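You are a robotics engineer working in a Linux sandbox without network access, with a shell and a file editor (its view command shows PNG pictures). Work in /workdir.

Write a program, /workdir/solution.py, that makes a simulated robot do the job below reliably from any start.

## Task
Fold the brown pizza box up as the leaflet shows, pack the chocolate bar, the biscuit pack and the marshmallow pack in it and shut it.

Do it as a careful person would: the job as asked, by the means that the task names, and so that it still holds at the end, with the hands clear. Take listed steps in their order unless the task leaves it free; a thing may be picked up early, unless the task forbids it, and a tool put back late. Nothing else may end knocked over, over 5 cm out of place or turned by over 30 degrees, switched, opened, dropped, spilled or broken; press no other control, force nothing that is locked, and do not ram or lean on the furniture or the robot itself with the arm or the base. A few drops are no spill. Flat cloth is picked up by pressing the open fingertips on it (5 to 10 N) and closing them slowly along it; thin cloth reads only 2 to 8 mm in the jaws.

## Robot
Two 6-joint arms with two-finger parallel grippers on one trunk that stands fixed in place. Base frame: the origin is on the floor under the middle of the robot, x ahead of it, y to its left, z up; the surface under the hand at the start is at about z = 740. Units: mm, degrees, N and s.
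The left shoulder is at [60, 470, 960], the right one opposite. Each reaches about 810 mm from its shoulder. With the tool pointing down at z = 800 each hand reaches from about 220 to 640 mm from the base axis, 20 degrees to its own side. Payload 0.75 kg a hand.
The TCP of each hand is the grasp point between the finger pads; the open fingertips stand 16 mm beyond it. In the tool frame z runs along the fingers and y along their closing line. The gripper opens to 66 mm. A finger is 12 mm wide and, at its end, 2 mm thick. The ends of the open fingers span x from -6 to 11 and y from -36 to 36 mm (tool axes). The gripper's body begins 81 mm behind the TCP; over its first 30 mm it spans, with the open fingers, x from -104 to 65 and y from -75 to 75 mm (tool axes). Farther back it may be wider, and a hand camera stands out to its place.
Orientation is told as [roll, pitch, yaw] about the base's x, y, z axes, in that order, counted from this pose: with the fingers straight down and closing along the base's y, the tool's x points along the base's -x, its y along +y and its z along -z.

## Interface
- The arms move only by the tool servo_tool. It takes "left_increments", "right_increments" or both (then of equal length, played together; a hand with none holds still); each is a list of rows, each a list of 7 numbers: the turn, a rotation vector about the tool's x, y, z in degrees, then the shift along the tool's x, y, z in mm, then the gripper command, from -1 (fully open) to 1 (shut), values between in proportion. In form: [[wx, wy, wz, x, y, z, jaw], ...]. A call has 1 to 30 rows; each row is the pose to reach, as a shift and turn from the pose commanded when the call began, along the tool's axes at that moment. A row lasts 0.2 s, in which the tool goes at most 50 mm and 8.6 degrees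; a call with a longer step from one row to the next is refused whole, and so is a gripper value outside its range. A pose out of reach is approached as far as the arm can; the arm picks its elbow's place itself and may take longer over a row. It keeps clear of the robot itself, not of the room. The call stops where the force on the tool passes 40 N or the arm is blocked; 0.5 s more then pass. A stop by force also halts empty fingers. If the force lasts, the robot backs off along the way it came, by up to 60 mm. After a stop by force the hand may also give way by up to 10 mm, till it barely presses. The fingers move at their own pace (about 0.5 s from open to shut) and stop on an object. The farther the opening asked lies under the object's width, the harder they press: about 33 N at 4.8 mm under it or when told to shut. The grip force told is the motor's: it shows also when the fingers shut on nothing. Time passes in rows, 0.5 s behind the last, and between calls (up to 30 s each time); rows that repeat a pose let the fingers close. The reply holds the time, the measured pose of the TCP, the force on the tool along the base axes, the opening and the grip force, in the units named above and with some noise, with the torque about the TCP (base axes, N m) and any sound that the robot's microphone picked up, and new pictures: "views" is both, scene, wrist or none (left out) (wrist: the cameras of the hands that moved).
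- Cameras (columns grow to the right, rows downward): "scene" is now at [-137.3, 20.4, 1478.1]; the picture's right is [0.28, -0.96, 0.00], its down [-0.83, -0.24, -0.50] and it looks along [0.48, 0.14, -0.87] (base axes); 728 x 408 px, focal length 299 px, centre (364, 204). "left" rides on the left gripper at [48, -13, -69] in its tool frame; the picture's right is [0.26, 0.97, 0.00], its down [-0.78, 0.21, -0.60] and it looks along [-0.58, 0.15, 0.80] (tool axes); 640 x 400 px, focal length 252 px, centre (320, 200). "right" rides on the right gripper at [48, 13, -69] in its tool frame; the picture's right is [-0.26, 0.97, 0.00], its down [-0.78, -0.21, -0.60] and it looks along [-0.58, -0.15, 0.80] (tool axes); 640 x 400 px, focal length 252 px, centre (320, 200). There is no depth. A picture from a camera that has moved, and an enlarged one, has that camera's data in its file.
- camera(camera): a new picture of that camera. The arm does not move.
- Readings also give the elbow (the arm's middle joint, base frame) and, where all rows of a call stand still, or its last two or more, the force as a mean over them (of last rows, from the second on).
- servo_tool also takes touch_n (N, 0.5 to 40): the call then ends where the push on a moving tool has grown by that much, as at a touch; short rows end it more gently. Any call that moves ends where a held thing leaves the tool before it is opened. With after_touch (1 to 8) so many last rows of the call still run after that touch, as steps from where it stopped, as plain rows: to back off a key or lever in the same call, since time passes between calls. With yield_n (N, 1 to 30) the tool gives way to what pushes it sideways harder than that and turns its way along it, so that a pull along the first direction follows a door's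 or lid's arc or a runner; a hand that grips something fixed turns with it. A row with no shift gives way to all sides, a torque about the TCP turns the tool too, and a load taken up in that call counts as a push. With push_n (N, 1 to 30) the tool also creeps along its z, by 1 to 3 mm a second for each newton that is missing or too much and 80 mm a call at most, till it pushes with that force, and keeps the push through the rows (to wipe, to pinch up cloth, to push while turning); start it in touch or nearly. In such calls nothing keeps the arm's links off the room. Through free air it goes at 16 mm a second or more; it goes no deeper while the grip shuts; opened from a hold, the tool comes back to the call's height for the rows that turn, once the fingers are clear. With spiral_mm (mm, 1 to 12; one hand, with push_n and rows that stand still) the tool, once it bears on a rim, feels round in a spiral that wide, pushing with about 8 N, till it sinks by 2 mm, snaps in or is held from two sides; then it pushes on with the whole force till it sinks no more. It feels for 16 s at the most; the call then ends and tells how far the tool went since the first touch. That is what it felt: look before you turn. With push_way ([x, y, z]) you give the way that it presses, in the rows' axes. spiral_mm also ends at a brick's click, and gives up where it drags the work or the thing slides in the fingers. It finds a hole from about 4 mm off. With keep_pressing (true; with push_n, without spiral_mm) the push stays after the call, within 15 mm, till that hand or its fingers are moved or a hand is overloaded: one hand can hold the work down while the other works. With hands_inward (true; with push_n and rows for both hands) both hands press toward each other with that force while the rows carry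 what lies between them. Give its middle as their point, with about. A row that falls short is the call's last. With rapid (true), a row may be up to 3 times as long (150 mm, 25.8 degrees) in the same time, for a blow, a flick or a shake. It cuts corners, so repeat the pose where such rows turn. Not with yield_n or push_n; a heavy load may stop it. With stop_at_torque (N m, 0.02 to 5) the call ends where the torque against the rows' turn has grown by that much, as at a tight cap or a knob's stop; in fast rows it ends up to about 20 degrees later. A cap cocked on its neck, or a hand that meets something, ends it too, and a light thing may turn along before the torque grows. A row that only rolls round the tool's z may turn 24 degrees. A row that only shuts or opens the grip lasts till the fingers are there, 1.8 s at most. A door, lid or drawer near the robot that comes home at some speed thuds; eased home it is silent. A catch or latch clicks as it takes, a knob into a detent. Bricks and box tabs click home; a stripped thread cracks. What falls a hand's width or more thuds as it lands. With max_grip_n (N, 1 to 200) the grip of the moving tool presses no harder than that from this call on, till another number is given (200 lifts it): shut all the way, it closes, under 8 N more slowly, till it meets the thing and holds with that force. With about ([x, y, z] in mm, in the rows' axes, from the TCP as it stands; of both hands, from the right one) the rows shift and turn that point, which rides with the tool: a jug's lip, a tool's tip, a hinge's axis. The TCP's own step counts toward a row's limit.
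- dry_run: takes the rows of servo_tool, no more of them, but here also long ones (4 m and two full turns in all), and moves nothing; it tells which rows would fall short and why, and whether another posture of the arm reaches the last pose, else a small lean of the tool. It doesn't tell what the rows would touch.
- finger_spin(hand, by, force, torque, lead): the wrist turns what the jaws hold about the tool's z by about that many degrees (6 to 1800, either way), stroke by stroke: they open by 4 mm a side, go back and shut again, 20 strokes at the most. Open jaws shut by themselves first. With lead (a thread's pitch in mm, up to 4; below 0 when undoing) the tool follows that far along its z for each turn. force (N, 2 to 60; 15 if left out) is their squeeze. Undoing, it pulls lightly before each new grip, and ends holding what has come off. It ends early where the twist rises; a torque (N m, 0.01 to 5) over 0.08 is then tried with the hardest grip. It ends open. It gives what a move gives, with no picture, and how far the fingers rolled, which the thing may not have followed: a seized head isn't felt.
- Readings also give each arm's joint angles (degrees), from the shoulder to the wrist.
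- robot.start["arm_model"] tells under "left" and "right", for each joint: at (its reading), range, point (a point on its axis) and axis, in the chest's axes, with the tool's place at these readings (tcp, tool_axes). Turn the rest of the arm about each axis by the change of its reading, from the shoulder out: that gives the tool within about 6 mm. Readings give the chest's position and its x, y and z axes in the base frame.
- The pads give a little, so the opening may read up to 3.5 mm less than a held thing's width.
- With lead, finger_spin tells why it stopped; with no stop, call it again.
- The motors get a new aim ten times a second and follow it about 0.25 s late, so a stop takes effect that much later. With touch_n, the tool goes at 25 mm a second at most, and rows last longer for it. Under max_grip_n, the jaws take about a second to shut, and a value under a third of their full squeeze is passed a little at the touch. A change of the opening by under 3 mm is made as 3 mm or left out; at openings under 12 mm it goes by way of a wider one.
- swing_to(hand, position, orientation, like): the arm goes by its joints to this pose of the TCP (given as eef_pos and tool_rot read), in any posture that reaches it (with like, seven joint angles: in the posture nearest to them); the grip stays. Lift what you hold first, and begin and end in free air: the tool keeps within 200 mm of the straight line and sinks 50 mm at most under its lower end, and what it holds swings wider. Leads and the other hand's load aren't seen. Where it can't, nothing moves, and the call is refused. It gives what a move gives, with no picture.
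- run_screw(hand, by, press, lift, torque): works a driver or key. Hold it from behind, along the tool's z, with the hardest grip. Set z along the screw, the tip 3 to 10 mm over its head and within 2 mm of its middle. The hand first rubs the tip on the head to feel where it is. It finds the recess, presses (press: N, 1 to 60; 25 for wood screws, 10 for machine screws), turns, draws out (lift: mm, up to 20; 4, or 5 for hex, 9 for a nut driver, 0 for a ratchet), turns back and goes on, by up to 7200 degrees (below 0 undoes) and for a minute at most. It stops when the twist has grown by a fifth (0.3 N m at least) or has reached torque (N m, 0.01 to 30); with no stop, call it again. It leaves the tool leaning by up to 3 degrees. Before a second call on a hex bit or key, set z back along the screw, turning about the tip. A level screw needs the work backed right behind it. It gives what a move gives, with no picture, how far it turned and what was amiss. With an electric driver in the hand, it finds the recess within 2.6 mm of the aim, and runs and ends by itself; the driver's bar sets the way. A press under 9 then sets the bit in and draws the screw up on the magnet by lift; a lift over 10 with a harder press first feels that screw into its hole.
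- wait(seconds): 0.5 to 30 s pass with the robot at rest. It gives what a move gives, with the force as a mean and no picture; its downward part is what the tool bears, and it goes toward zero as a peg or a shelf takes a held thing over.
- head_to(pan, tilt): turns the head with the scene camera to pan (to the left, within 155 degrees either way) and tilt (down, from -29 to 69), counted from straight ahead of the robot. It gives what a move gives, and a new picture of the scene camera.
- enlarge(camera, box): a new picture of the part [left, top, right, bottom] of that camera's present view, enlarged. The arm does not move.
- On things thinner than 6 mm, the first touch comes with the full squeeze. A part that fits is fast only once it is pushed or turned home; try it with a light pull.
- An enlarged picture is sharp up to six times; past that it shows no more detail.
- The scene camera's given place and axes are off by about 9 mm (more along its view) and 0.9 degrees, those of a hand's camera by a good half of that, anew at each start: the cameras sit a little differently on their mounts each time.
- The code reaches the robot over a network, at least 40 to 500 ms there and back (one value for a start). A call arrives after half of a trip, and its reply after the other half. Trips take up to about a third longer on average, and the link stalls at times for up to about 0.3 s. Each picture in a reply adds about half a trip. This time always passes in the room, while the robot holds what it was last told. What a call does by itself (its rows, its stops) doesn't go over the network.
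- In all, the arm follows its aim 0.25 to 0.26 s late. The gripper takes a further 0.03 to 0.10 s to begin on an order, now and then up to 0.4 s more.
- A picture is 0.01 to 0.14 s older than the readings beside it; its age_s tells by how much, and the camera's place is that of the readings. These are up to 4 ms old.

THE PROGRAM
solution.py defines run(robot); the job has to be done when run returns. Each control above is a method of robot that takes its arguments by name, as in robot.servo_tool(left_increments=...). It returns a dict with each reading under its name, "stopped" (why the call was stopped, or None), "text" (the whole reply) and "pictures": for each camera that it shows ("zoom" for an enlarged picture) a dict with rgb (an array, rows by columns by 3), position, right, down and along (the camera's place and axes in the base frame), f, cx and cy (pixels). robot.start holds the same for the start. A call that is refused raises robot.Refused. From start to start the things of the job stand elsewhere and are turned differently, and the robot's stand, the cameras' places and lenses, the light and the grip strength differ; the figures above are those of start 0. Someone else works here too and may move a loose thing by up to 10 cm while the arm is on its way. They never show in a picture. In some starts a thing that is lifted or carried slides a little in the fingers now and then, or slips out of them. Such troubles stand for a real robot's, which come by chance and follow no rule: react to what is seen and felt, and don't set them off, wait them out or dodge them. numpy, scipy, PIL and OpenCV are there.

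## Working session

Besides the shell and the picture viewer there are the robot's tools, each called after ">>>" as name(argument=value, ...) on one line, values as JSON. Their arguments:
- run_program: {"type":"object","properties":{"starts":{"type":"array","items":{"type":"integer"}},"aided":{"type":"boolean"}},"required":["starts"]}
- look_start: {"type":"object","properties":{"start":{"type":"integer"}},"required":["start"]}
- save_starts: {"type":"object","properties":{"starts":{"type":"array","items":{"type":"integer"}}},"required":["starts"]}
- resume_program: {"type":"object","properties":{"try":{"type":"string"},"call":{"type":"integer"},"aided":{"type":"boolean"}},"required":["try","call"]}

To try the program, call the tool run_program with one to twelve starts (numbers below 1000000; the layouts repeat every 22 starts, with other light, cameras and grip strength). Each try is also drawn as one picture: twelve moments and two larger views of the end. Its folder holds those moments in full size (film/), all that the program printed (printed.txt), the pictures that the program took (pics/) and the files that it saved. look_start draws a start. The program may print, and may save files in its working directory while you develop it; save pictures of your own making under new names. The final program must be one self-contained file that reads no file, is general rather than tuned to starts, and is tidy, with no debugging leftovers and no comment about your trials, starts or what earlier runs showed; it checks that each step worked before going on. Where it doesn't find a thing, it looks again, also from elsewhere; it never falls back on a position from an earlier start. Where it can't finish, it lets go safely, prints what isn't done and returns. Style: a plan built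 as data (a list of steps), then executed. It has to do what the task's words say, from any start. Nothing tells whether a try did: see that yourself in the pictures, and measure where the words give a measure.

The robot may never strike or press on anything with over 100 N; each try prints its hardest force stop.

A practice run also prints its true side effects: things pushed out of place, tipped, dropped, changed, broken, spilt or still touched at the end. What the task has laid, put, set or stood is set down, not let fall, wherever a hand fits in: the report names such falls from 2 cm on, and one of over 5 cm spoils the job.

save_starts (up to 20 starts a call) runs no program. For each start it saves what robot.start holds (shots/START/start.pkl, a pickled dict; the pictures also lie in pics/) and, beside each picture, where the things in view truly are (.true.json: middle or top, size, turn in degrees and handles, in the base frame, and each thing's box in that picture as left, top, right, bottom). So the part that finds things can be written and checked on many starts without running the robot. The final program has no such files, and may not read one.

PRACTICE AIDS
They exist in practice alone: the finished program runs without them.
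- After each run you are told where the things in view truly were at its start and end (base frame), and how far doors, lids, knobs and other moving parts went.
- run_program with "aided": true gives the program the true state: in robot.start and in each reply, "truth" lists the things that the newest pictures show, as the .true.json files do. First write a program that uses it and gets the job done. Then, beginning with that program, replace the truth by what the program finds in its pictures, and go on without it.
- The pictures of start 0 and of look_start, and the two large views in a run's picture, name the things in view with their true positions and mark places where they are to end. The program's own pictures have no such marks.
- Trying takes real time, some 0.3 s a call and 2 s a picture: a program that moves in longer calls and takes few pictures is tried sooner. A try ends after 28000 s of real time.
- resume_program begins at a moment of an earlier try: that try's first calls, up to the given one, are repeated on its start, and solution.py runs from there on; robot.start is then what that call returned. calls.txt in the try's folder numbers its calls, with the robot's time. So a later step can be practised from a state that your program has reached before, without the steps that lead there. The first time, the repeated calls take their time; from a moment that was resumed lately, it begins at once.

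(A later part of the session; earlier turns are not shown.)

```bash
cd /workdir && sed -n 450,870p src/f_job.py
```

```text
    def steady(self, hand, crease, toward, angle, depth=24., force=10.):
        """Pinches an upright panel and holds it at an angle, pressing it on the table; gives the goal for any angle."""
        point = crease.spot(angle, crease.length - depth)
        tools = [crease.turned(angle - 90) @ self.tool(lean, toward, s * crease.out) for lean in (22, 30, 38, 45) for s in (1, -1)]
        R = min(tools, key=lambda R: self.cost(hand, [self.at(point, R)]) + (GRIPPER[hand] @ R.T @ toward).max() / 100 + 1 + R[2, 2])
        self.go_over(hand, self.at(point + (depth + 20) * Z, R, width=OPEN), height=120, views='wrist')
        self.glance(hand)
        self.arms.move({hand: [self.at(point, R, width=30), Goal(), Goal(width=16), Goal(width=0), Goal(), Goal(), Goal(push=-force * Z), Goal()]},
                       speed=12, max_grip_n=200)
        DEV.hand(self, hand, 'steady', crease.name)  # DEV
        if not self.holds_card(hand):
            raise Failed(f'the {crease.name} is not between the fingers')
        self.eye.expect(crease.name, angle, 2)
        return lambda other: self.at(crease.spot(other, crease.length - depth), crease.turned(other - angle) @ R)

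    def let_go(self, hand, height=110):
        self.arms.move({hand: [self.relaxed(hand, 0), Goal(width=26), Goal(), Goal(self.arms.pose(hand)[0] + 45 * Z), self.lifted(hand, height)]})

    def fold_ear(self, side, end):
        """One hand holds a side wall leaning out a little, so that its ear swings clear of the floor. A finger of
        the other sweeps the ear round, and the jaws squeeze it toward the wall."""
        hand, sign = 'right' if end > 0 else 'left', SIDES[side]
        name, wall = f'{side} {"back" if end > 0 else "front"} ear', Crease(side + ' side', (91.5 * sign, -40 * end), sign * X, 51.5)
        self.gauge(name, -75, 115)
        held = self.steady(OTHER[hand], wall, end * Y, 86)

        def sweeping(style, angle, lift=0.):
            R, E = turn(Z * np.interp(angle, (-20, 70), (style[1], 0))) @ style[0], turn(Z * sign * end * angle)
            outer, normal = np.sign(sign * R[0, 1]), sign * E @ X
            point = [93.5 * sign, 93.2 * end, 32 + lift] + 40 * end * E @ Y + (CARD / 2 + standoff(R, -outer, normal, 19)) * normal
            width = np.clip(95.5 - sign * point[0] + np.interp(angle, (124, 142), (12, 0)), 14, OPEN)
            return self.at(point, R, -outer * width / 2, width)
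        first, last = self.eye.angle(name) - 18, 154
        styles = [(self.tool(lean, -end * Y, s * X), -veer * end) for lean in range(15, 41, 5) for s in (1, -1) for veer in (0, 20, 35)]
        style = min(styles, key=lambda style: 1 + style[0][2, 2] + abs(style[1]) / 200
                    + self.cost(hand, [sweeping(style, angle) for angle in (first, 0, 40, 100, last)]))
        DEV.log('style', style[0][:, 2] * 10, style[1], [round(self.cost(hand, [sweeping(style, angle)]), 1) for angle in (first, 0, 40, 100, last)])  # DEV
        above = sweeping(style, 0, 45)
        self.go_over(hand, Goal(above.p, above.R, OPEN), height=110, views='wrist')
        self.glance(hand)
        first = self.eye.angle(name) - 18
        self.arms.move({hand: [sweeping(style, first, 40), sweeping(style, first), Goal()]})
        self.arms.move({hand: [sweeping(style, angle) for angle in np.linspace(first, 124, 20)] + [Goal()]}, speed=9)
        DEV.look(self, hand)  # DEV
        DEV.hand(self, hand, 'half', name, side + ' side')  # DEV
        self.arms.move({hand: [sweeping(style, angle) for angle in np.linspace(130, last, 5)] + [Goal()] * 10}, speed=6)
        DEV.look(self, hand)  # DEV
        DEV.hand(self, hand, 'full', name, side + ' side')  # DEV
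        self.arms.move({hand: [sweeping(style, angle) for angle in np.linspace(146, 66, 9)] + [sweeping(style, 66, 70)]}, speed=10)
        self.arms.move({OTHER[hand]: [held(91.5), Goal()]})
        self.let_go(OTHER[hand])
        DEV.look(self, hand)  # DEV
        DEV.hand(self, hand, 'left', name, side + ' side')  # DEV
        self.eye.expect(name, 87, 6)
        self.eye.expect(wall.name, 91, 2)
        self.clear(*HANDS)
        self.recheck()
        self.gauge(wall.name)
        if not 62 < self.gauge(name, -75, 115) < 100:
            raise Failed(f'the {name} does not stay folded')

    def raise_front(self):
        """Lifts the front wall upright by the edge of the inner wall that hangs on it."""
        hand, crease = 'left', Crease('inner', (0, -154.2), -Y, 48.1)
        self.hold('right', np.array([0, 125, CARD]), -Y)
        base = self.choose_base(hand, crease, [(crease.spot(0, 25), 0), (crease.spot(38, 25), 38), (np.array([0, -80, 90]), 15)])
        self.take(hand, crease, base, inset=11)
        radius = crease.length - GRASP

        def carried(front, over):
            point = on_panel('inner', (0, -154.2 - radius, CARD / 2), {'front': front, 'inner': over})
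            return self.at(point, crease.turned(min(15, front + over - 90)) @ base, push=-2 * Z)
        self.arms.move({hand: [carried(*pose) for pose in np.linspace((0, 90), (55, 50), 8)]
                        + [carried(*pose) for pose in np.linspace((55, 50), (92, 25), 8)] + [Goal()] * 14}, views='wrist')
        DEV.hand(self, hand, 'up', 'front', 'rim', 'inner', 'right front ear', 'right side')  # DEV
        self.arms.move({hand: [carried(*pose) for pose in np.linspace((92, 25), (58, 32), 6)]
                        + [Goal(push=REST), Goal(width=30), Goal(width=48), Goal(), self.lifted(hand, 150)]}, views='wrist')
        DEV.hand(self, hand, 'left', 'front', 'rim', 'inner', 'right front ear', 'right side')  # DEV
        for name, angle in (('front', 50), ('rim', 0), ('inner', 32)):
            self.eye.expect(name, angle, 8)

    def roll_inner(self):
        """One fingertip takes the inner wall over and down while the other backs the front wall."""
        hand, crease, base = 'left', Crease('inner', (0, -96.6), -Y, 51.3), self.tool(13, -X, -Y)

        def pushing(front, over, outside=0., squeeze=0.):
            rim = np.interp(over, (60, 130, 180), (0, 10, 60))
            point = on_panel('inner', (-55, -193, -outside), {'front': front, 'rim': rim, 'inner': over - rim})
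            lean = min(35, .8 * (180 - over))
            width = 52 if over < 90 else min(52, (point[1] + 98.1 + np.interp(over, (90, 130), (4, 0))) / np.cos(np.radians(lean)))
            return self.inner(crease, base, point, -lean, width, max(0, width - squeeze), -np.interp(over, (60, 120, 150, 175), (0, 8, 6, 3)) * Z)
        if not self.arms.goal['right'].push.any():
            self.hold('right', np.array([0, 125, CARD]), -Y)
        front, over = self.eye.angle('front'), self.eye.angle('rim') + self.eye.angle('inner')
        self.go_over(hand, pushing(front, over, 22), height=150)
        names = 'front', 'rim', 'inner', 'right front ear', 'right side', 'left front ear', 'left side'  # DEV
        upright = 90, max(45, over)
        path = np.r_[np.linspace((front, over), upright, 8), np.linspace(upright, (90, 130), 12)]
        self.arms.move({hand: [pushing(*pose) for pose in path] + [Goal()]}, speed=8)
        DEV.hand(self, hand, 'over', *names)  # DEV
        self.arms.move({hand: [pushing(90, over, 0, np.interp(over, (130, 165, 180), (0, 4, 10))) for over in np.linspace(130, 180, 14)] + [Goal(), Goal(), Goal()]}, speed=6, views='wrist')
        DEV.hand(self, hand, 'shut', *names)  # DEV
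        self.lock_tabs()

    def lock_tabs(self):
        """Presses on the rim and eases the squeeze on the walls, till the tabs are heard to click."""
        arms, top, R = self.arms, np.array([65, -91.5, 56.]), self.tool(38, -X, X)
        self.go_over('right', self.at(top + 20 * Z, R, width=0), height=110)
        self.bear_down('right', self.at(top, R), 20)
        for force in (25, 29, 32, 34):
            self.press('right', force)
            arms.move({'left': [Goal(width=0)] + [Goal()] * 4 + [Goal(width=12.5)] + [Goal()] * 5})
            DEV.hand(self, 'right', 'top', 'front', 'rim', 'inner')  # DEV
            if 'click' in arms.reply['text']:
                break
        arms.move({'right': [self.relaxed('right', 0), self.lifted('right', 110)]})
        arms.move({'left': [self.relaxed('left', 0), Goal(width=OPEN), Goal(), Goal(), self.lifted('left', 110)]})
        self.clear(*HANDS)
        for name in ('front', 'rim', 'inner', 'right side', 'left side', 'right front ear', 'left front ear'):
            self.eye.expect(name, 90, 1)
        self.recheck('front')
        if self.eye.angle('front') < 80:
            self.eye.expect('rim', 20, 10)
            self.eye.expect('inner', 70, 10)
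            raise Failed('the tabs have not locked')
        self.eye.expect('front', 90, 1)

    def raise_back(self):
        """Lifts the lid by its flap and draws it taut, which stands the back wall up; then lays it out again."""
        arms, hand, crease = self.arms, 'right', Crease('flap', (0, 331), Y, 41.7)
        self.hold('left', np.array([0, 25, CARD]), Y, 24)
        base = self.choose_base(hand, crease, [(crease.spot(0, 25), 0), (crease.spot(38, 25), 38), (crease.spot(55, 30), -35),
                                               (np.array([0, 40, 260]), 0)])
        self.take(hand, crease, base)

        def carried(back, lid, flap, pull):
            point = on_panel('flap', (0, 331 + crease.length - GRASP, CARD / 2), dict(back=back, lid=lid, flap=flap))
            return self.at(point, crease.turned(back + lid + flap - 90) @ base, push=pull * crease.turned(back + lid) @ Y)

        def arc(*poses):
            return [carried(*pose) for a, b in zip(poses, poses[1:]) for pose in np.linspace(a, b, 7)[1:]]
        upright, flat = (91, 14, -10, 11), (0, 0, 55, 9)
        arms.move({hand: arc((0, 0, 60, 0), (40, 6, 40, 5), upright) + [Goal()] * 3}, speed=22)
        DEV.look(self, hand); DEV.hand(self, hand, 'up', 'back', 'lid', 'flap')  # DEV
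        arms.move({hand: arc(upright, (45, 0, 35, 2), flat)}, speed=22)
        arms.move({hand: [Goal(push=arms.goal[hand].push - 5 * Z)] + [Goal()] * 29})
        DEV.look(self, hand); DEV.hand(self, hand, 'down', 'back', 'lid', 'flap'); DEV.hand(self, 'left')  # DEV
        self.crease_flap(hand, crease, base)

    def crease_flap(self, hand, crease, base):
        """Folds the pinched flap a little past upright; it keeps the spring that will hold the lid shut."""
        self.bend(hand, crease, base, 60, 102)
        self.bend(hand, crease, base, 102, 72)
        self.arms.move({hand: [self.relaxed(hand, 0), Goal(width=40), Goal(), Goal(), self.lifted(hand, 110)]})
        self.clear(*HANDS)
        self.eye.expect('back', 4, 5)
        self.eye.expect('lid', -3, 5)
        self.eye.expect('flap', 56, 8)
        self.eye.limp = {'back', 'lid'}
        self.recheck('flap')

    def stand_wing(self, side):
        self.stand(Crease(side + ' wing', (87.3 * SIDES[side], 272), SIDES[side] * X, 43.2), (0, 25), 166, 104)

    def lift_lid(self):
        """Takes the lid up by a wing till the back wall stands, and lets it sink to where it stays."""
        arms, hand, wing = self.arms, 'right', 99.
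        self.hold('left', np.array([-25, 0, CARD]), Y, 20)

        def carried(base, back, lid, off=0.):
            point = on_panel('right wing', (115 + off, 245, CARD / 2), {'back': back, 'lid': lid, 'right wing': wing})
            return self.at(point, turn(X * (back + lid)) @ turn(Y * (90 - wing)) @ base)
        arc = np.linspace((0, 0), (87, 4), 14)
        base = min((self.tool(lean, -Y, s * X) for lean in (42, 46, 50) for s in (1, -1)),
                   key=lambda base: self.cost(hand, [carried(base, *pose) for pose in arc[[0, 6, 13]]]))
        DEV.log('base', base[:, 2], base[:, 0], [round(self.cost(hand, [carried(base, *pose)]), 1) for pose in arc[[0, 6, 13]]])  # DEV
        DEV.log([np.int32(joints_of(hand, g.p, g.R)).tolist() for g in [carried(base, *pose) for pose in arc[::3]]])  # DEV
        above = carried(base, 0, 0, 45)
        self.go_over(hand, Goal(above.p, above.R, OPEN), height=120, views='wrist')
        self.glance(hand)
        rest = self.eye.angle('back'), self.eye.angle('lid')
        arms.move({hand: [carried(base, *rest, 45), Goal(width=36), carried(base, *rest), Goal(width=16), Goal(width=0)] + [Goal()] * 4},
                  speed=12, max_grip_n=14)
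        DEV.hand(self, hand, 'wing', 'right wing', 'back', 'lid')  # DEV
        if not self.holds_card(hand):
            raise Failed('the wing is not between the fingers')
        arms.move({hand: [carried(base, *pose) for pose in arc[1:]] + [Goal()] * 14}, speed=22)
        DEV.look(self, hand); DEV.hand(self, hand, 'up', 'right wing', 'back', 'lid')  # DEV
        arms.move({hand: [carried(base, *pose) for pose in arc[:4:-1]] + [Goal(), Goal(width=30), Goal(), Goal(), carried(base, *arc[5], 50)]}, speed=22)
        DEV.hand(self, hand, 'left', 'right wing', 'back', 'lid')  # DEV
        self.clear(*HANDS, height=230)
        self.eye.expect('back', 30, 12)
        self.eye.expect('lid', 0, 6)
        self.recheck('back', 'lid')
        if self.eye.angle('back') + self.eye.angle('lid') < 16:
            raise Failed('the lid has not stayed up')

    # ----- the packs

    def find_pack(self, name):
        """Where a pack lies on the table: x, y, yaw."""
        for pan, tilt in HEAD:
            self.turn_head(pan, tilt)
            if DEV.fake: return DEV.pack(name)  # DEV
            pose, fit = self.eye.fit_pack(self.overview, name, self.eye.seek_pack(self.overview, name))
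            DEV.log('pack', name, pose, round(fit, 2), DEV.pack(name))  # DEV
            if fit > .45:
                return pose
        raise Failed(f'the {name} is not to be seen')

    def close_look(self, name, pose):
        """The pose of a pack in the picture that the last move brought from the left hand."""
        if DEV.fake: return pose  # DEV
        near, fit = self.eye.fit_pack(View('left', self.arms.reply['pictures']['left'], self.arms.reply), name, pose)
        DEV.log('near', near, round(fit, 2), DEV.pack(name)); DEV.keep(self, 'left', self.arms.reply['pictures']['left'], {})  # DEV
        if fit < .6 or np.linalg.norm(near - pose) > 22:
            raise Failed(f'the {name} is no longer where it was')
        return near

    def on_pack(self, pose, grasp, height, width=None):
        """The goal that has the fingertips at a height on both sides of a pack's middle."""
        lean, flip, side = grasp
        way = turn(Z * (pose[2] + flip)) @ X
        R = self.tool(lean, way, side * np.cross(Z, way))
        return Goal(np.r_[pose[:2], TABLE + height] - R @ [low_corner(R), 0, TIP_Z], R, width, REST)

    def slot(self, x, grasp):
        """The pose of a pack that lies in the box at this X."""
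        origin, B = self.eye.box()
        return np.r_[(origin + B @ [x, 2, 0])[:2], self.eye.x[Eye.BOX][2] + 90 - grasp[1]]

    def in_box(self, x, grasp, height):
        return self.on_pack(self.slot(x, grasp), grasp, height + CARD)

    def carry(self, start, end, grasp, height=105):
        """Goals that take a pack level from above one pose to above another, turning the way that is easier."""
        ends = [np.r_[end[:2], start[2] + (end[2] - start[2]) % 360 - back] for back in (0, 360)]
        return min(([self.on_pack(pose, grasp, height) for pose in np.linspace(start, end, 10)] for end in ends),
                   key=lambda goals: max(strain('left', goal.p, goal.R) for goal in goals))

    def draw_near(self, name, pose):
        """Draws a pack that lies too far out toward the left shoulder, with the fingertips resting on its top."""
        arms, hand, tall = self.arms, 'left', PACKS[name][0][2]
        out = unit(np.r_[pose[:2] - SHOULDER[hand][:2], 0])
        way = turn(Z * pose[2]) @ X
        way *= np.sign(way @ np.cross(Z, out))

        def above(R, pose, height, shift=0.):
            return Goal(np.r_[pose[:2], TABLE + tall + height] - shift * out - R @ [low_corner(R), 0, TIP_Z], R, 40, REST)
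        R = min((self.tool(lean, out, s * np.cross(Z, out)) for lean in (25, 32, 39, 46) for s in (1, -1)),
                key=lambda R: max(.6, strain(hand, above(R, pose, 0).p, R)) + 1 + R[2, 2])
        self.go_over(hand, above(R, pose, 25), height=100, views='wrist')
        pose = self.close_look(name, pose)
        pull = np.clip(np.linalg.norm(pose[:2] - SHOULDER[hand][:2]) - 560, 30, 110)
        arms.move({hand: [above(R, pose, 8), above(R, pose, -5), Goal(), Goal()]}, speed=6)
        DEV.hand(self, hand, 'on top'); DEV.log(arms.pose(hand)[0] - arms.goal[hand].p)  # DEV
        arms.move({hand: [above(R, pose, -5, pull), Goal()]}, speed=10)
        DEV.look(self, hand); DEV.hand(self, hand, 'drawn'); DEV.log(arms.pose(hand)[0] - arms.goal[hand].p, DEV.pack(name))  # DEV
        if DEV.fake: DEV.things[name]['centre'] = np.array(DEV.things[name]['centre']) - pull * out  # DEV
        self.clear(hand, height=90)

    def choose_grasp(self, name, pose, down):
        """The best way to hold a pack for its whole journey (lean, flip, side), and what that costs."""
        low = PACKS[name][0][2] - 13

        def cost(grasp):
            goals = [self.on_pack(pose, grasp, low), *self.carry(pose, self.slot(down, grasp), grasp), self.in_box(down, grasp, low)]
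            return max(self.cost('left', goals), 2 + (TABLE - body('left', goals[0])[:, 2].min()) / 30)
        return min((cost(grasp) + grasp[0] / 150, grasp) for grasp in product(range(0, 46, 5), (0, 180), (1, -1)))

    def pack(self, name, down, final):
        """Takes a pack from the table, lowers it into the box at one X and slides it along to another."""
        arms, hand, (_, wide, tall) = self.arms, 'left', PACKS[name][0]
        for _ in range(3):
            pose = self.find_pack(name)
            cost, grasp = self.choose_grasp(name, pose, down)
            DEV.log('grasp', grasp, round(cost, 2))  # DEV
            if cost < 1.3 or np.linalg.norm(pose[:2] - SHOULDER[hand][:2]) < 570:
                break
            self.draw_near(name, pose)
        low = tall - 13
        self.go_over(hand, self.on_pack(pose, grasp, 70, OPEN), height=130, views='wrist')
        pose = self.close_look(name, pose)
        arms.move({hand: [self.on_pack(pose, grasp, tall + 14), Goal()]}, speed=14, views='wrist')
        arms.trim(hand)
        pose = self.close_look(name, pose)
        arms.move({hand: [self.on_pack(pose, grasp, tall + 14), self.on_pack(pose, grasp, low), Goal()]}, speed=10)
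        arms.trim(hand)
        arms.move({hand: [Goal(), Goal(width=0)] + [Goal()] * 8}, max_grip_n=5)
        DEV.hand(self, hand, 'gripped')  # DEV
        if DEV.fake: arms.reply['left_grip_width'] = wide  # DEV
        if abs(arms.width(hand) - wide) > 6:
            raise Failed(f'the {name} is not between the fingers')
        arms.move({hand: self.carry(pose, self.slot(down, grasp), grasp) + [Goal()]}, carrying=True, speed=22, views='wrist')
        arms.trim(hand)
        DEV.hand(self, hand, 'above')  # DEV
        self.recheck()
        arms.move({hand: [self.in_box(down, grasp, low + 55), self.in_box(down, grasp, low + 18), self.in_box(max(final, down - 4), grasp, low + 4), Goal(),
                          self.in_box(final, grasp, low + 3), self.in_box(final, grasp, low - 1.5), Goal(), Goal()]}, carrying=True, speed=10)
        DEV.look(self, hand); DEV.hand(self, hand, 'down')  # DEV
        arms.move({hand: [Goal(width=arms.width(hand) + 7), Goal(), Goal(), Goal(), self.lifted(hand, 90)]}, speed=14)
        self.clear(hand, height=130)
        self.recheck()
        t = DEV.things[name]; b = DEV.things['brown pizza box']; DEV.log('packed', turn(-Z * b['yaw']) @ (np.array(t['centre']) - b['centre']), wrap(t['yaw'] - b['yaw']), t.get('tilt'))  # DEV

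    # ----- the lid

    def swing_lid(self, end):
        """The right fingertips take the lid over from behind, and hold it at that angle; the left ones back the box."""
        arms, hand = self.arms, 'right'
        start, R = (self.eye.angle('back'), self.eye.angle('lid')), self.tool(45, Y, -Y)
        self.go_over('left', self.at(np.array([0, -120, 30]), R, width=0), height=110, check=True)
        arms.move({'left': [self.at(np.array([0, -100, 28]), R), Goal()]}, speed=6)

        def pushing(style, back, lid, radius=130., off=0.):
            (steep, side), L = style, turn(X * (back + lid))
            R = self.tool(np.interp(back + lid, (70, 150), (steep, 35)), -Y, side * X)
            corner = 8.5 * np.clip(8 * R[:, 0] @ L[:, 2], -1, 1)
            point = on_panel('lid', (0, 147.5 + radius + corner * np.sign(R[2, 0]), -off), dict(back=back, lid=lid))
            return self.at(point - R[:, 0] * (2.5 + corner - low_corner(R)), R, width=OPEN)
        upright = 88, np.clip(sum(start) - 80, 8, end)
        style = min(product((50, 56, 62), (1, -1)), key=lambda style: self.cost(
            hand, [pushing(style, *start, 215, 16), pushing(style, *start, 130, 16), pushing(style, *upright), pushing(style, 90, end)]) - style[0] / 200)
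        DEV.log('style', style, np.array(start))  # DEV
        self.go_over(hand, pushing(style, *start, 215 if sum(start) < 80 else 130, 16), height=200 if sum(start) < 50 else 270)
        arms.move({hand: [pushing(style, *start, 130, 16)] + [pushing(style, *pose) for pose in np.linspace(start, upright, 10)]
                   + [pushing(style, *pose) for pose in np.linspace(upright, (90, end), 12)] + [Goal(), Goal()]}, speed=14)
        DEV.hand(self, hand, 'over', 'back', 'lid', 'flap', 'right wing', 'left wing')  # DEV
        self.eye.expect('back', 89, 2)
        self.eye.expect('lid', end, 3)
        self.eye.expect('flap', self.eye.angle('flap'), 2)
        arms.move({'left': [self.at(np.array([0, -140, 55]), R), self.at(np.array([0, -150, 150]), R)]})
        self.recheck()
        DEV.state(self, 'swung')  # DEV
        if abs(self.eye.angle('lid') - end) > 12:
            raise Failed('the lid has not come over')

    def tip(self, hand, x, finger=0.):
        """Where a place on the fingertips' edge truly is, in the box frame."""
        (p, R), (origin, B) = self.arms.pose(hand), self.eye.box()
        return B.T @ (p + R @ [x, finger, TIP_Z] - origin)

    def back_up(self):
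        """Stands the right fingertips against the top of the back wall."""
        R = min((self.tool(38, -Y, side * X) for side in (1, -1)), key=lambda R: self.cost('right', [self.at(np.array([0, 125, 35]), R)]))
        self.go_over('right', self.at(np.array([0, 135, 36]), R, width=OPEN), height=150)
        self.eye.expect('back', 86, 3)
        self.recheck()
        wall = on_panel('back', (0, 141, 0), {'back': self.eye.angle('back')})
        self.arms.move({'right': [self.at(wall - 17 * R[:, 0] * np.sign(R[2, 0]), R), Goal()]}, speed=6)

    def tuck_flap(self, fold):
        """One left fingertip folds the flap in by that angle and the other takes the lid down; the right ones back the box."""
        arms, hand, radius, width = self.arms, 'left', 24., 33.
        rest, R = self.eye.angle('flap'), self.tool(45, Y, -Y)
        names = 'back', 'lid', 'flap', 'right wing', 'left wing'  # DEV

        def on_flap(lid, flap, off=0.):
            """The place for the fingertip, when the lid would stand at that angle on an upright back wall."""
            back = min(90, self.eye.angle('back'))
            return on_panel('flap', (0, 331 + radius, -off), dict(back=back, lid=lid + 90 - back, flap=flap))

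        def guiding(lid, flap, off=0., shift=REST, down=0.):
            push = turn(X * (90 + lid + flap)) @ Z * max(0, flap - rest) * .16 - down * Z
            return self.at(on_flap(lid, flap, off) + shift, R, width / 2, width, push)

        def guide(poses, shift, down=0., speed=6):
            """Gives the shift that makes up for what the fingertip lags."""
            goals = [guiding(*pose, 0, shift, down) for pose in poses]
            arms.move({hand: goals + [Goal(), Goal()], 'right': [Goal(push=-goal.push * [1, 1, 0]) for goal in goals]}, speed=speed)
            DEV.look(self, hand); DEV.hand(self, hand, f'guided {shift}', *names); DEV.hand(self, 'right')  # DEV
            return np.clip(shift + on_flap(*poses[-1]) - self.tip(hand, 2.5, width / 2), -9, 9)
        start = np.array([self.eye.angle('lid') + self.eye.angle('back') - 90, rest])
        self.go_over(hand, guiding(*start, 20), height=160)
        DEV.look(self, hand); DEV.hand(self, hand, 'above', *names)  # DEV
        arms.move({hand: [guiding(*start), guiding(*start + [4, 10]), Goal()]}, speed=6)
        DEV.look(self, hand); DEV.hand(self, hand, 'taken', *names)  # DEV
        self.back_up()
        DEV.hand(self, 'right', 'backed', *names); DEV.state(self)  # DEV
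        shift = guide(np.linspace(start + [4, 10], (68, fold - 14), 8), REST, speed=8)
        for lid in (71, 74):
            self.eye.expect('lid', lid, 4)
            self.eye.expect('flap', fold - 10, 8)
            shift = guide([(lid, fold - 4)], shift)
            self.recheck()
            DEV.state(self)  # DEV
        for lid in (77, 80, 83):
            shift = guide([(lid, fold)], shift, 2)
        top = self.tip(hand, 2.5, -width / 2)
        path = [self.at(top, self.tool(lean, Y, -Y), -w / 2, w, -2 * Z) for lean, w in ((38, 33), (31, 33), (25, 37), (22, 44), (22, 51), (22, 58))]
        arms.move({hand: path + [Goal()], 'right': [Goal(push=REST)]}, spin=4)
        DEV.look(self, hand); DEV.hand(self, hand, 'rolled', *names)  # DEV
        goal = self.at(np.r_[top[:2], 54], self.tool(22, Y, -Y), -29, push=-3 * Z)
        for _ in range(4):
            arms.move({hand: [goal] + [Goal()] * 3}, speed=5)
            DEV.look(self, hand); DEV.hand(self, hand, 'pressed', *names)  # DEV
            excess = self.tip(hand, 2.5, -29)[2] - 53.5
            if excess < 1.2 or arms.force(hand)[2] > 12:
                break
            goal = Goal(push=arms.goal[hand].push - min(3, 1 + excess / 2) * Z)
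        arms.move({hand: [Goal()] * 25})
        arms.move({hand: [self.relaxed(hand, 0), self.lifted(hand, 130)]}, speed=8)
        DEV.look(self, hand); DEV.hand(self, hand, 'off', *names)  # DEV
        arms.move({'right': [Goal(arms.goal['right'].p + self.eye.box()[1] @ Y * 20)]})

    def shut(self):
        """Swings the lid over and tucks its flap in; each new attempt folds the flap a little farther."""
        self.swing_lid(62)
        self.tuck += 3
        self.tuck_flap(self.tuck)
        self.clear(*HANDS)
        for name in ('back', 'lid', 'flap'):
            self.eye.expect(name, 90, 3)
        self.recheck('back', 'lid')
        DEV.state(self)  # DEV
        if self.eye.angle('back') + self.eye.angle('lid') < 175:
            self.eye.expect('flap', 60, 8)
            raise Failed('the lid does not stay shut')
```

```bash
cd /workdir && cat src/c_card.py src/d_eye.py
```

```text
# ------------------------------------------------------------------------------------------ the blank

def mirror(points, sx=1, sy=1):
    return [(x * sx, y * sy) for x, y in points]


def across(*points):
    return list(points) + mirror(points[::-1], -1)


CARD = 3.
SIDES = {'right': 1, 'left': -1}
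EAR = [(94.5, 93.2), (141.1, 93.2), (141.1, 132), (131.3, 152.4), (94.5, 152.4)]
WING = [(87.3, 151.5), (103.5, 161), (118.5, 177), (127, 192), (130.5, 207), (130.5, 306.5), (87.3, 323)]
TAB = [(34, -201), (67.5, -201), (66.5, -206), (35, -206)]
# Each panel: the panel it hangs on, a point of its crease, the way it lies from there, its flat outlines.
# The floor's angle is how far the tray is rocked up about the back wall's crease.
PANELS = {
    'floor': (None, (0, 96.7), (0, -1), [across((93, -96.6), (93, 96.7))]),
    'front': ('floor', (0, -96.6), (0, -1), [across((93.5, -96.6), (93.5, -147.7))]),
    'rim': ('front', (0, -147.7), (0, -1), [across((89.5, -147.7), (89.5, -154.2))]),
    'inner': ('rim', (0, -154.2), (0, -1), [across((89.4, -154.2), (86.8, -202.3)), TAB, mirror(TAB, -1)]),
    'back': ('floor', (0, 96.7), (0, 1), [across((92.5, 96.7), (92.5, 147.5))]),
    'lid': ('back', (0, 147.5), (0, 1), [across((87.3, 147.5), (87.3, 331))]),
    'flap': ('lid', (0, 331), (0, 1), [across((83.2, 331), (71, 372.7))])}
for _side, _sign in SIDES.items():
    PANELS[_side + ' side'] = ('floor', (91.5 * _sign, 0), (_sign, 0),
                               [mirror([(91.5, -93.2), (143, -93.2), (143, 93.2), (91.5, 93.2)], _sign)])
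    PANELS[_side + ' front ear'] = (_side + ' side', (0, -93.2), (0, -1), [mirror(EAR, _sign, -1)])
    PANELS[_side + ' back ear'] = (_side + ' side', (0, 93.2), (0, 1), [mirror(EAR, _sign)])
    PANELS[_side + ' wing'] = ('lid', (87.3 * _sign, 0), (_sign, 0), [mirror(WING, _sign)])
NAMES = list(PANELS)
# A stretch of the cut edge that faces up when a panel stands: its ends on the flat blank.
CUT_EDGES = {}
for _side, _sign in SIDES.items():
    for _part, _ends in (('side', [(143, -85), (143, 85)]), ('front ear', [(141.1, -103), (141.1, -131)]),
                         ('back ear', [(141.1, 103), (141.1, 131)]), ('wing', [(130.5, 210), (130.5, 303)])):
        CUT_EDGES[f'{_side} {_part}'] = mirror(_ends, _sign)
SWING = {name: (-60, 110) for name in NAMES if 'ear' in name} | {'lid': (-25, 95), 'back': (0, 95), 'front': (0, 95), 'rim': (0, 95)}
OUTLINES = [(i, np.array(points, float)) for i, name in enumerate(NAMES) for points in PANELS[name][3]]


def panel_frames(angles):
    """For each panel, the rotation and shift from the flat blank to the box frame (angles: one a panel)."""
    R, t = {None: np.eye(3)}, {None: np.zeros(3)}
    for (name, (parent, crease, way, _)), angle in zip(PANELS.items(), angles):
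        crease, fold = np.array([*crease, CARD / 2]), turn(np.array([way[1], -way[0], 0]) * angle)
        R[name], t[name] = R[parent] @ fold, R[parent] @ (crease - fold @ crease) + t[parent]
    return np.array([R[name] for name in NAMES]), np.array([t[name] for name in NAMES])


def card_hulls(frames):
    return [np.vstack([np.c_[points, np.full(len(points), z)] for z in (0, CARD)]) @ frames[0][i].T + frames[1][i]
            for i, points in OUTLINES]


def edge_samples(step=5.):
    """Points on the edges of both faces of each panel: their panels, flat places and edge directions."""
    rows = []
    for i, points in OUTLINES:
        for a, b in zip(points, np.roll(points, -1, 0)):
            count = max(1, int(np.linalg.norm(b - a) / step))
            rows += [[i, *(a + (k + .5) / count * (b - a)), z, *unit(b - a), 0] for k in range(count) for z in (0, CARD)]
    rows = np.array(rows)
    return rows[:, 0].astype(int), rows[:, 1:4], rows[:, 4:]


EDGE_PANEL, EDGE_POINT, EDGE_WAY = edge_samples()


def place(frames, panels, points):
    return np.einsum('nij,nj->ni', frames[0][panels], points) + frames[1][panels]


def on_panel(name, point, angles):
    """Where a point of the flat blank lies when the creases named stand at these angles."""
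    return place(panel_frames([angles.get(k, 0.) for k in NAMES]), [NAMES.index(name)], np.array([point], float))[0]


# Each pack: its length, width and height, and the range of its hue (blue over red, counted from the card's).
PACKS = {'chocolate bar': ((125, 40, 17), (.36, 9)), 'biscuit pack': ((125, 42, 22), (-9, .12)),
         'marshmallow pack': ((125, 44, 22), (.12, .36))}


def pack_hull(name, pose, height=0.):
    length, width, tall = PACKS[name][0]
    return block((-length / 2, -width / 2, 0), (length / 2, width / 2, tall)) @ turn(Z * pose[2]).T + [*pose[:2], TABLE + height]


def finger_samples():
    """Points on the outline of the open fingertips (tool frame), edge directions and points inside."""
    rows = []
    for s in (-1, 1):
        near, far = np.array([8.8, 33.3 * s, 17.]), np.array([-1.5, 33.3 * s, 17.])
        for start, way, spots in ((near, far - near, np.linspace(.2, .8, 6)),
                                  (far, np.array([-.14, 0, -1]), np.linspace(2, 10, 5)),
                                  (near, np.array([.2, .46 * s, -1]), np.linspace(2, 14, 7))):
            rows += [[start + u * way, unit(way), (near + far) / 2 - 10 * Z] for u in spots]
    return np.array(rows).transpose(1, 0, 2)


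FINGER_POINT, FINGER_WAY, FINGER_INSIDE = finger_samples()


# --------------------------------------------------------------------------------------------- seeing

class View:
    """A picture with its camera's data (a hand camera's in the tool frame) and the readings of the arms."""

    def __init__(self, camera, picture, reply):
        self.camera, self.rgb = camera, np.asarray(picture['rgb'])
        self.size = np.array(self.rgb.shape[1::-1])
        self.f, self.centre = picture['f'], np.array([picture['cx'], picture['cy']]) - .5
        self.p = np.array(picture['position'], float)
        self.C = Rotation.from_matrix(np.c_[picture['right'], picture['down'], picture['along']]).as_matrix()
        self.q = {hand: joints_of(hand, *read_pose(reply, hand)) for hand in HANDS}
        self.widths = {hand: reply[hand + '_grip_width'] for hand in HANDS}
        self.open = camera in HANDS and self.widths[camera] > 65.3
        if camera in HANDS:
            p, R = read_pose(reply, camera)
            self.p, self.C = R.T @ (self.p - p), R.T @ self.C
        self.smooth = cv2.GaussianBlur(self.rgb.astype(np.float32), (0, 0), .8) + 6
        red, self.green, blue = cv2.split(self.smooth)
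        self.redness, self.blueness = np.log(red / self.green), np.log(blue / self.green)
        self.brown = 2 * red - self.green - blue
        self.tone = np.clip(np.minimum(self.redness, -.04 - self.blueness) / .08, -1, 1)    # 1 on card, -1 off it
        self.hidden = np.zeros(2 * self.size[::-1], np.uint8)

    def project(self, pose, points):
        d = (points - pose[0]) @ pose[1]
        return self.centre + self.f * d[..., :2] / np.maximum(d[..., 2:], 1)

    def normals(self, pose, points, ways):
        uv = self.project(pose, points)
        n = (self.project(pose, points + .2 * ways) - uv)[:, ::-1] * [1, -1]
        return uv, n / (np.linalg.norm(n, axis=1)[:, None] + 1e-9)

    @staticmethod
    def sample(image, uv):
        uv = np.float32(uv)
        return cv2.remap(image, uv[..., 0], uv[..., 1], cv2.INTER_LINEAR)

    def profiles(self, image, uv, n, steps):
        line = uv[:, None] + n[:, None] * steps[:, None]
        return np.mean([self.sample(image, line + o * n[:, None, ::-1] * [1, -1]) for o in (-1.5, 0, 1.5)], 0)

    def silhouette(self, pose, hulls):
        """Convex pieces as this camera should see them, drawn at twice the picture's size."""
        mask = np.zeros(2 * self.size[::-1], np.uint8)
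        for Q in hulls:
            depth = (Q - pose[0]) @ pose[1][:, 2] - 20
            a, b = np.nonzero((depth[:, None] > 0) & (depth <= 0))
            Q = np.vstack([Q[depth > 0], Q[a] + (Q[b] - Q[a]) * (depth[a] / (depth[a] - depth[b]))[:, None]])
            if len(Q) > 2:
                cv2.fillConvexPoly(mask, cv2.convexHull(np.int32(self.project(pose, Q) * 8 + 2)), 1, shift=2)
        return mask

    def card_edges(self, pose, frames, reach):
        """Matches the outline of the blank with steps from card to table: samples, normals, places found."""
        mask, points = self.silhouette(pose, card_hulls(frames)), place(frames, EDGE_PANEL, EDGE_POINT)
        uv, n = self.normals(pose, points, place(frames, EDGE_PANEL, EDGE_POINT + EDGE_WAY) - points)

        def covered(d, mask=mask):
            at = np.clip(np.round((uv + n * d) * 2 + .5), 0, 2 * self.size - 1).astype(int)
            return mask[at[:, 1], at[:, 0]] > 0
        n *= np.where(covered(3), -1, 1)[:, None]
        seen = np.nonzero(((points - pose[0]) @ pose[1][:, 2] > 30) & (uv > 6).all(1) & (uv < self.size - 7).all(1)
                          & covered(-2) & ~(covered(1) | covered(3) | covered(5) | covered(0, self.hidden)))[0]
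        uv, n, self.expected = uv[seen], n[seen], len(seen)
        if not len(seen):
            return seen, n, uv
        steps = np.arange(-reach - 4, reach + 4.1, .5)
        tone = self.profiles(self.tone, uv, n, steps)
        total, k, rows = np.cumsum(tone, 1), np.arange(8, len(steps) - 8), np.arange(len(seen))
        score = np.minimum(total[:, k - 1] - total[:, k - 8], total[:, k] - total[:, k + 7]) / 7
        score *= (tone[:, k] > 0) & (tone[:, k + 1] <= 0)
        best = np.argmax((score > .2) * (1.5 - abs(steps[k]) / reach + .3 * score), 1)
        uv = uv + n * steps[k[best], None]
        fall = -np.diff(self.profiles(self.brown, uv, n, np.arange(-4, 3.1, .5)))
        fall = np.maximum(fall - .4 * fall.max(1)[:, None], 0) + 1e-6
        uv += n * (fall @ np.arange(-3.75, 3, .5) / fall.sum(1))[:, None]
        found = (score[rows, best] > .2) & (self.sample(self.hidden, 2 * uv[None])[0] == 0)
        return seen[found], n[found], uv[found]

    def finger_normals(self, mount):
        uv, n = self.normals(mount, FINGER_POINT, FINGER_WAY)
        return uv, n * np.sign(((uv - self.project(mount, FINGER_INSIDE)) * n).sum(1))[:, None]

    def finger_edges(self, mount, reach=4):
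        uv, n = self.finger_normals(mount)
        steps = np.arange(-reach - 1, reach + 1.1, .25)
        light = self.profiles(self.green, uv, n, steps)
        rise = light[:, 8:] - light[:, :-8]
        weight = np.maximum(rise - .6 * rise.max(1)[:, None], 0)
        shift = (weight * steps[4:-4]).sum(1) / (weight.sum(1) + 1e-9)
        found = np.nonzero(rise.max(1) > 25)[0]
        return found, n[found], (uv + n * shift[:, None])[found]

    def find_fingers(self):
        """The shift of the camera on its mount at which the open fingertips are where the picture has them."""
        n = self.finger_normals((self.p, self.C))[1]
        grid = np.stack(np.meshgrid(*[np.arange(-r, r + .1) for r in (12, 11, 18)]), -1).reshape(-1, 1, 3)
        uv = self.project((self.p, self.C), FINGER_POINT - grid)
        light = np.log(self.green)
        contrast = np.clip(self.sample(light, uv + 2.5 * n) - self.sample(light, uv - 2.5 * n), -.6, .6)
        return grid[contrast.mean(1).argmax(), 0]


class Eye:
    """One running estimate, with its covariance, of all that the pictures tell.

    It holds the scene camera's error, each arm's joint offsets and camera mount, the pose of the box
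    and the angle of each crease.
    """
    ERROR = {'scene': np.arange(0, 6), 'left': np.arange(6, 18), 'right': np.arange(18, 30)}
    BOX, ANGLES = np.arange(30, 33), np.arange(33, 33 + len(NAMES))

    def __init__(self):
        arm = [1.2, .7, .7, 2, 2, 2, 4, 4, 7, .4, .4, .4]
        spread = np.array([6, 6, 12, .7, .7, .7] + 2 * arm + [.01] * (3 + len(NAMES)))
        self.x, self.P = np.zeros(len(spread)), np.diag(spread ** 2)
        self.mounted, self.limp, self.card = set(), set(), {}

    def state(self):
        return self.x.copy(), self.P.copy(), set(self.mounted)

    def restore(self, state):
        self.x, self.P, self.mounted = (part.copy() for part in state)

    def offsets(self, hand):
        return self.x[self.ERROR[hand][:6]]

    def box(self, x=None):
        cx, cy, yaw = (self.x if x is None else x)[self.BOX]
        return np.array([cx, cy, TABLE]), turn(Z * yaw)

    def box_hulls(self):
        origin, B = self.box()
        return [hull @ B.T + origin for hull in card_hulls(panel_frames(self.x[self.ANGLES]))]

    def index(self, name):
        return self.ANGLES[NAMES.index(name)]

    def angle(self, name):
        return self.x[self.index(name)]

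    def doubt(self, name):
        return self.P[self.index(name), self.index(name)] ** .5

    def expect(self, name, angle, spread):
        self.forget([self.index(name)], [angle], [spread])

    def forget(self, indices, values, spreads):
        self.x[indices], self.P[indices], self.P[:, indices] = values, 0, 0
        self.P[indices, indices] = np.square(spreads)

    def loosen(self, shift, yaw):
        """Allows for the box, and the panels that hang in the air, having moved."""
        self.P[self.BOX, self.BOX] += np.square([shift, shift, yaw])
        for name in self.limp:
            self.P[self.index(name), self.index(name)] += 25

    def mount(self, view, x):
        e = x[self.ERROR[view.camera]]
        return view.p + e[6:9], turn(e[9:]) @ view.C

    def camera(self, view, x=None):
        """Where the camera of a view truly is, in the base frame."""
        x = self.x if x is None else x
        e = x[self.ERROR[view.camera]]
        if view.camera == 'scene':
            return view.p + view.C @ e[:3], view.C @ turn(e[3:])
        (p, R), (pm, C) = chain(view.camera, view.q[view.camera] + e[:6])[:2], self.mount(view, x)
        return p + R @ pm, R @ C

    def scene(self, view, x):
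        """The camera in the box frame and the panels' frames; x ends with this picture's own small error."""
        (p, C), (origin, B) = self.camera(view, x), self.box(x)
        return (B.T @ (p + x[-6:-3] - origin), B.T @ turn(x[-3:]) @ C), panel_frames(x[self.ANGLES])

    def hide_arms(self, view):
        hulls = [hull for hand in HANDS for k, hull in enumerate(arm_hulls(hand, view.q[hand] + self.offsets(hand), view.widths[hand]))
                 if hand != view.camera or k < 2] + [block((0, -600, PLATE[1] - 10), (PLATE[0], 600, PLATE[1]))]
        view.hidden = cv2.dilate(view.silhouette(self.camera(view), hulls), np.ones((17, 17)))

    def update(self, view, reaches=(14, 8, 4, 3), slack=1.):
        """Fits the estimate to a picture; gives the share of the box's outline that matches."""
        if view.open and view.camera not in self.mounted:
            self.forget(self.ERROR[view.camera][6:9], view.find_fingers(), [2, 2, 3])
            self.mounted.add(view.camera)
        self.hide_arms(view)
        own = slack * np.array([.3] * 3 + [.1] * 3) * (1 if view.camera in HANDS else .1)
        prior = np.r_[self.x, np.zeros(6)]
        known = np.diag(np.r_[self.x * 0, own ** -2])
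        known[:-6, :-6] = np.linalg.inv(self.P)
        x, free = prior.copy(), np.r_[self.ERROR[view.camera], self.BOX, self.ANGLES, -6:0]
        for reach in reaches:
            seen, normal, goal = view.card_edges(*self.scene(view, x), reach)
            tips = view.finger_edges(self.mount(view, x)) if view.open else None

            def misses(x):
                pose, frames = self.scene(view, x)
                miss = ((view.project(pose, place(frames, EDGE_PANEL[seen], EDGE_POINT[seen])) - goal) * normal).sum(1)
                if tips:
                    uv = view.project(self.mount(view, x), FINGER_POINT[tips[0]])
                    miss = np.r_[miss, ((uv - tips[2]) * tips[1]).sum(1)]
                return miss
            start, first = x, misses(x)
            J = np.zeros((len(first), len(x)))
            for i in free:
                J[:, i] = (misses(x + .01 * np.eye(len(x))[i]) - first) / .01
            for scale in np.geomspace(reach / 2, max(reach / 6, .7), 5):
                miss = first + J @ (x - start)
                weight = (1 + (miss / scale) ** 2) ** -2 / (6.3 * scale)
                A = known + J.T @ (J * weight[:, None])
                x = x - np.linalg.solve(A, J.T @ (weight * miss) + known @ (x - prior))
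        self.x, self.P = x[:-6], np.linalg.inv(A)[:-6, :-6]
        share = (abs(miss[:len(seen)]) < 1.5).sum() / max(10, view.expected)
        self.share = share  # DEV
        card = (view.silhouette(self.camera(view), self.box_hulls()) > view.hidden)[::2, ::2] & (view.tone > .5)
        if share > .4 and card.sum() > 2000:
            self.card[view.camera] = np.median(view.redness[card]), np.median(view.blueness[card])
        self.last = view, x, goal, miss[:len(seen)]  # DEV
        return share

    def flutes(self, view, name, angles):
        """The angle, among these, at which the panel's cut edge shows its flutes best; None if it shows at none."""
        ends = np.c_[CUT_EDGES[name], [CARD / 2] * 2]
        points = np.linspace(*ends, int(np.linalg.norm(ends[1] - ends[0])))
        light, x, ripple = np.log(view.smooth.sum(2)), np.r_[self.x, np.zeros(6)], []
        for x[self.index(name)] in angles:
            pose, frames = self.scene(view, x)
            uv = view.project(pose, place(frames, [NAMES.index(name)] * len(points), points))[None]
            line, seen = view.sample(light, uv)[0], view.sample(view.hidden, 2 * uv)[0] == 0
            swing = np.minimum(abs(line - cv2.blur(line, (1, 9))[:, 0]), .2)
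            ripple.append((swing * seen).sum() / max(seen.sum(), 20))
        ripple = np.array(ripple)
        weight = np.maximum(ripple - .6 * ripple.max(), 0) * (abs(angles - angles[ripple.argmax()]) < 8)
        self.ripple = ripple  # DEV
        if ripple.max() > max(.055, 4 * np.median(ripple)):
            return weight @ angles / weight.sum()

    def overlap(self, view, x):
        """How much of the box's outline, as it should be seen, is filled with card."""
        pose, frames = self.scene(view, np.r_[x, np.zeros(6)])
        return (view.tone * (view.silhouette(pose, card_hulls(frames)) > view.hidden)[::2, ::2]).sum()

    def search(self, view, names, shift):
        """Tries the box in many places and these creases at many angles, for a start from which a fit succeeds."""
        self.hide_arms(view)
        steps = [([self.index(name)], np.arange(*SWING.get(name, (-5, 125)), 5.)[:, None], 0) for name in names]
        if {'back', 'lid'} <= set(names):
            steps.insert(0, ([self.index('back'), self.index('lid')], np.mgrid[0:91:10, -10:91:10].reshape(2, -1).T, 0))
        steps += [([i], np.linspace(-span, span, 13)[:, None], 1) for i, span in zip(self.BOX, (shift, shift, shift / 4))]
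        for _ in range(3):
            for i, values, relative in steps:
                tries = np.tile(self.x, (len(values) + 1, 1))
                tries[1:, i] = values + relative * self.x[i]
                self.x = max(tries, key=lambda x: self.overlap(view, x) - view.f / 2400 * abs(x[i] - self.x[i]).sum())
        for name in names:
            self.expect(name, self.angle(name), max(5, self.doubt(name)))

    def table_map(self, view, image, height=0., cell=4.):
        """A picture laid on the table: rows along the base's x from 100, columns along y from -600."""
        x, y = np.meshgrid(np.arange(100, 900, cell), np.arange(-600, 600, cell), indexing='ij')
        return view.sample(image, view.project(self.camera(view), np.dstack([x, y, x * 0 + TABLE + height])))

    def find_box(self, view, turns):
        """Seeks the box all over the table, folded as it is thought to be and turned by these angles; gives the fit, up to 1."""
        self.hide_arms(view)
        card = (view.redness > 0) & (view.redness < .33) & (view.blueness < -.1) & (view.blueness > -.55)
        seen = self.table_map(view, np.float32((card * 1. - (view.redness < -.1)) * (view.hidden[::2, ::2] == 0)), CARD)
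        lens, hulls = self.camera(view)[0] - self.box()[0] - CARD * Z, card_hulls(panel_frames(self.x[self.ANGLES]))
        best = (-np.inf,)
        for yaw in self.x[self.BOX[2]] + turns:
            shape = np.zeros((201, 201), np.uint8)
            for hull in hulls:
                rays = hull @ turn(Z * yaw).T - CARD * Z - lens
                shadow = lens[:2] - rays[:, :2] * lens[2] / rays[:, 2:]
                cv2.fillConvexPoly(shape, cv2.convexHull(np.int32(np.round(shadow[:, ::-1] / 4 + 100))), 1)
            kernel = np.float32(2. * shape - cv2.dilate(shape, np.ones((9, 9))))
            score = cv2.filter2D(seen, -1, kernel, borderType=cv2.BORDER_CONSTANT) / abs(kernel).sum()
            row, column = np.unravel_index(score.argmax(), score.shape)
            best = max(best, (score.max(), 100 + 4 * row, -600 + 4 * column, yaw))
        self.forget(self.BOX, best[1:], [20, 20, 4])
        return best[0]

    def pack_colour(self, view, name):
        """For each pixel: 1 if it has the colour of that pack, -1 if that of the table, else 0."""
        self.hide_arms(view)
        red, blue = view.redness - self.card[view.camera][0], view.blueness - self.card[view.camera][1]
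        low, high = PACKS[name][1]
        box = cv2.dilate(view.silhouette(self.camera(view), self.box_hulls()), np.ones((7, 7)))
        colour = np.where((red < -.14) & (red + blue < 0), -1, (low < blue - red) & (blue - red < high) & (red > -.12))
        return np.float32(colour * (view.hidden + box == 0)[::2, ::2])

    def seek_pack(self, view, name):
        """The place on the table that is most like that pack: x, y, yaw."""
        seen, best = self.table_map(view, self.pack_colour(view, name), 12), (-np.inf,)
        grid = np.dstack(np.mgrid[-24:25, -24:25]) * 4.
        for yaw in range(0, 180, 6):
            beyond = (abs(grid @ turn(Z * yaw)[:2, :2]) - np.array(PACKS[name][0][:2]) / 2).max(2)
            inside, around = beyond < 0, (beyond > 10) & (beyond < 26)
            score = cv2.filter2D(seen, -1, np.float32(2 * inside / inside.sum() - around / around.sum()), borderType=cv2.BORDER_CONSTANT)
            row, column = np.unravel_index(score.argmax(), score.shape)
            best = max(best, (score.max(), 100 + 4 * row, -600 + 4 * column, yaw))
        return np.array(best[1:], float)

    def fit_pack(self, view, name, pose):
        """Shifts a pack's outline till it covers most of its colour; gives the pose and how well it fits, up to 1."""
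        colour, camera = self.pack_colour(view, name), self.camera(view)

        def cover(pose):
            mask = (view.silhouette(camera, [pack_hull(name, pose)]) > view.hidden)[::2, ::2]
            return colour[mask].sum(), mask.sum()
        for step in (12, 8, 5, 3, 3, 2, 1, 1, .5):
            for way in (turn(Z * pose[2]) * [1, 1, .7]).T:
                pose = max((pose + k * step * way for k in (0, -1, 1)), key=lambda pose: cover(pose)[0])
        return pose, cover(pose)[0] / max(cover(pose)[1], 250)
```

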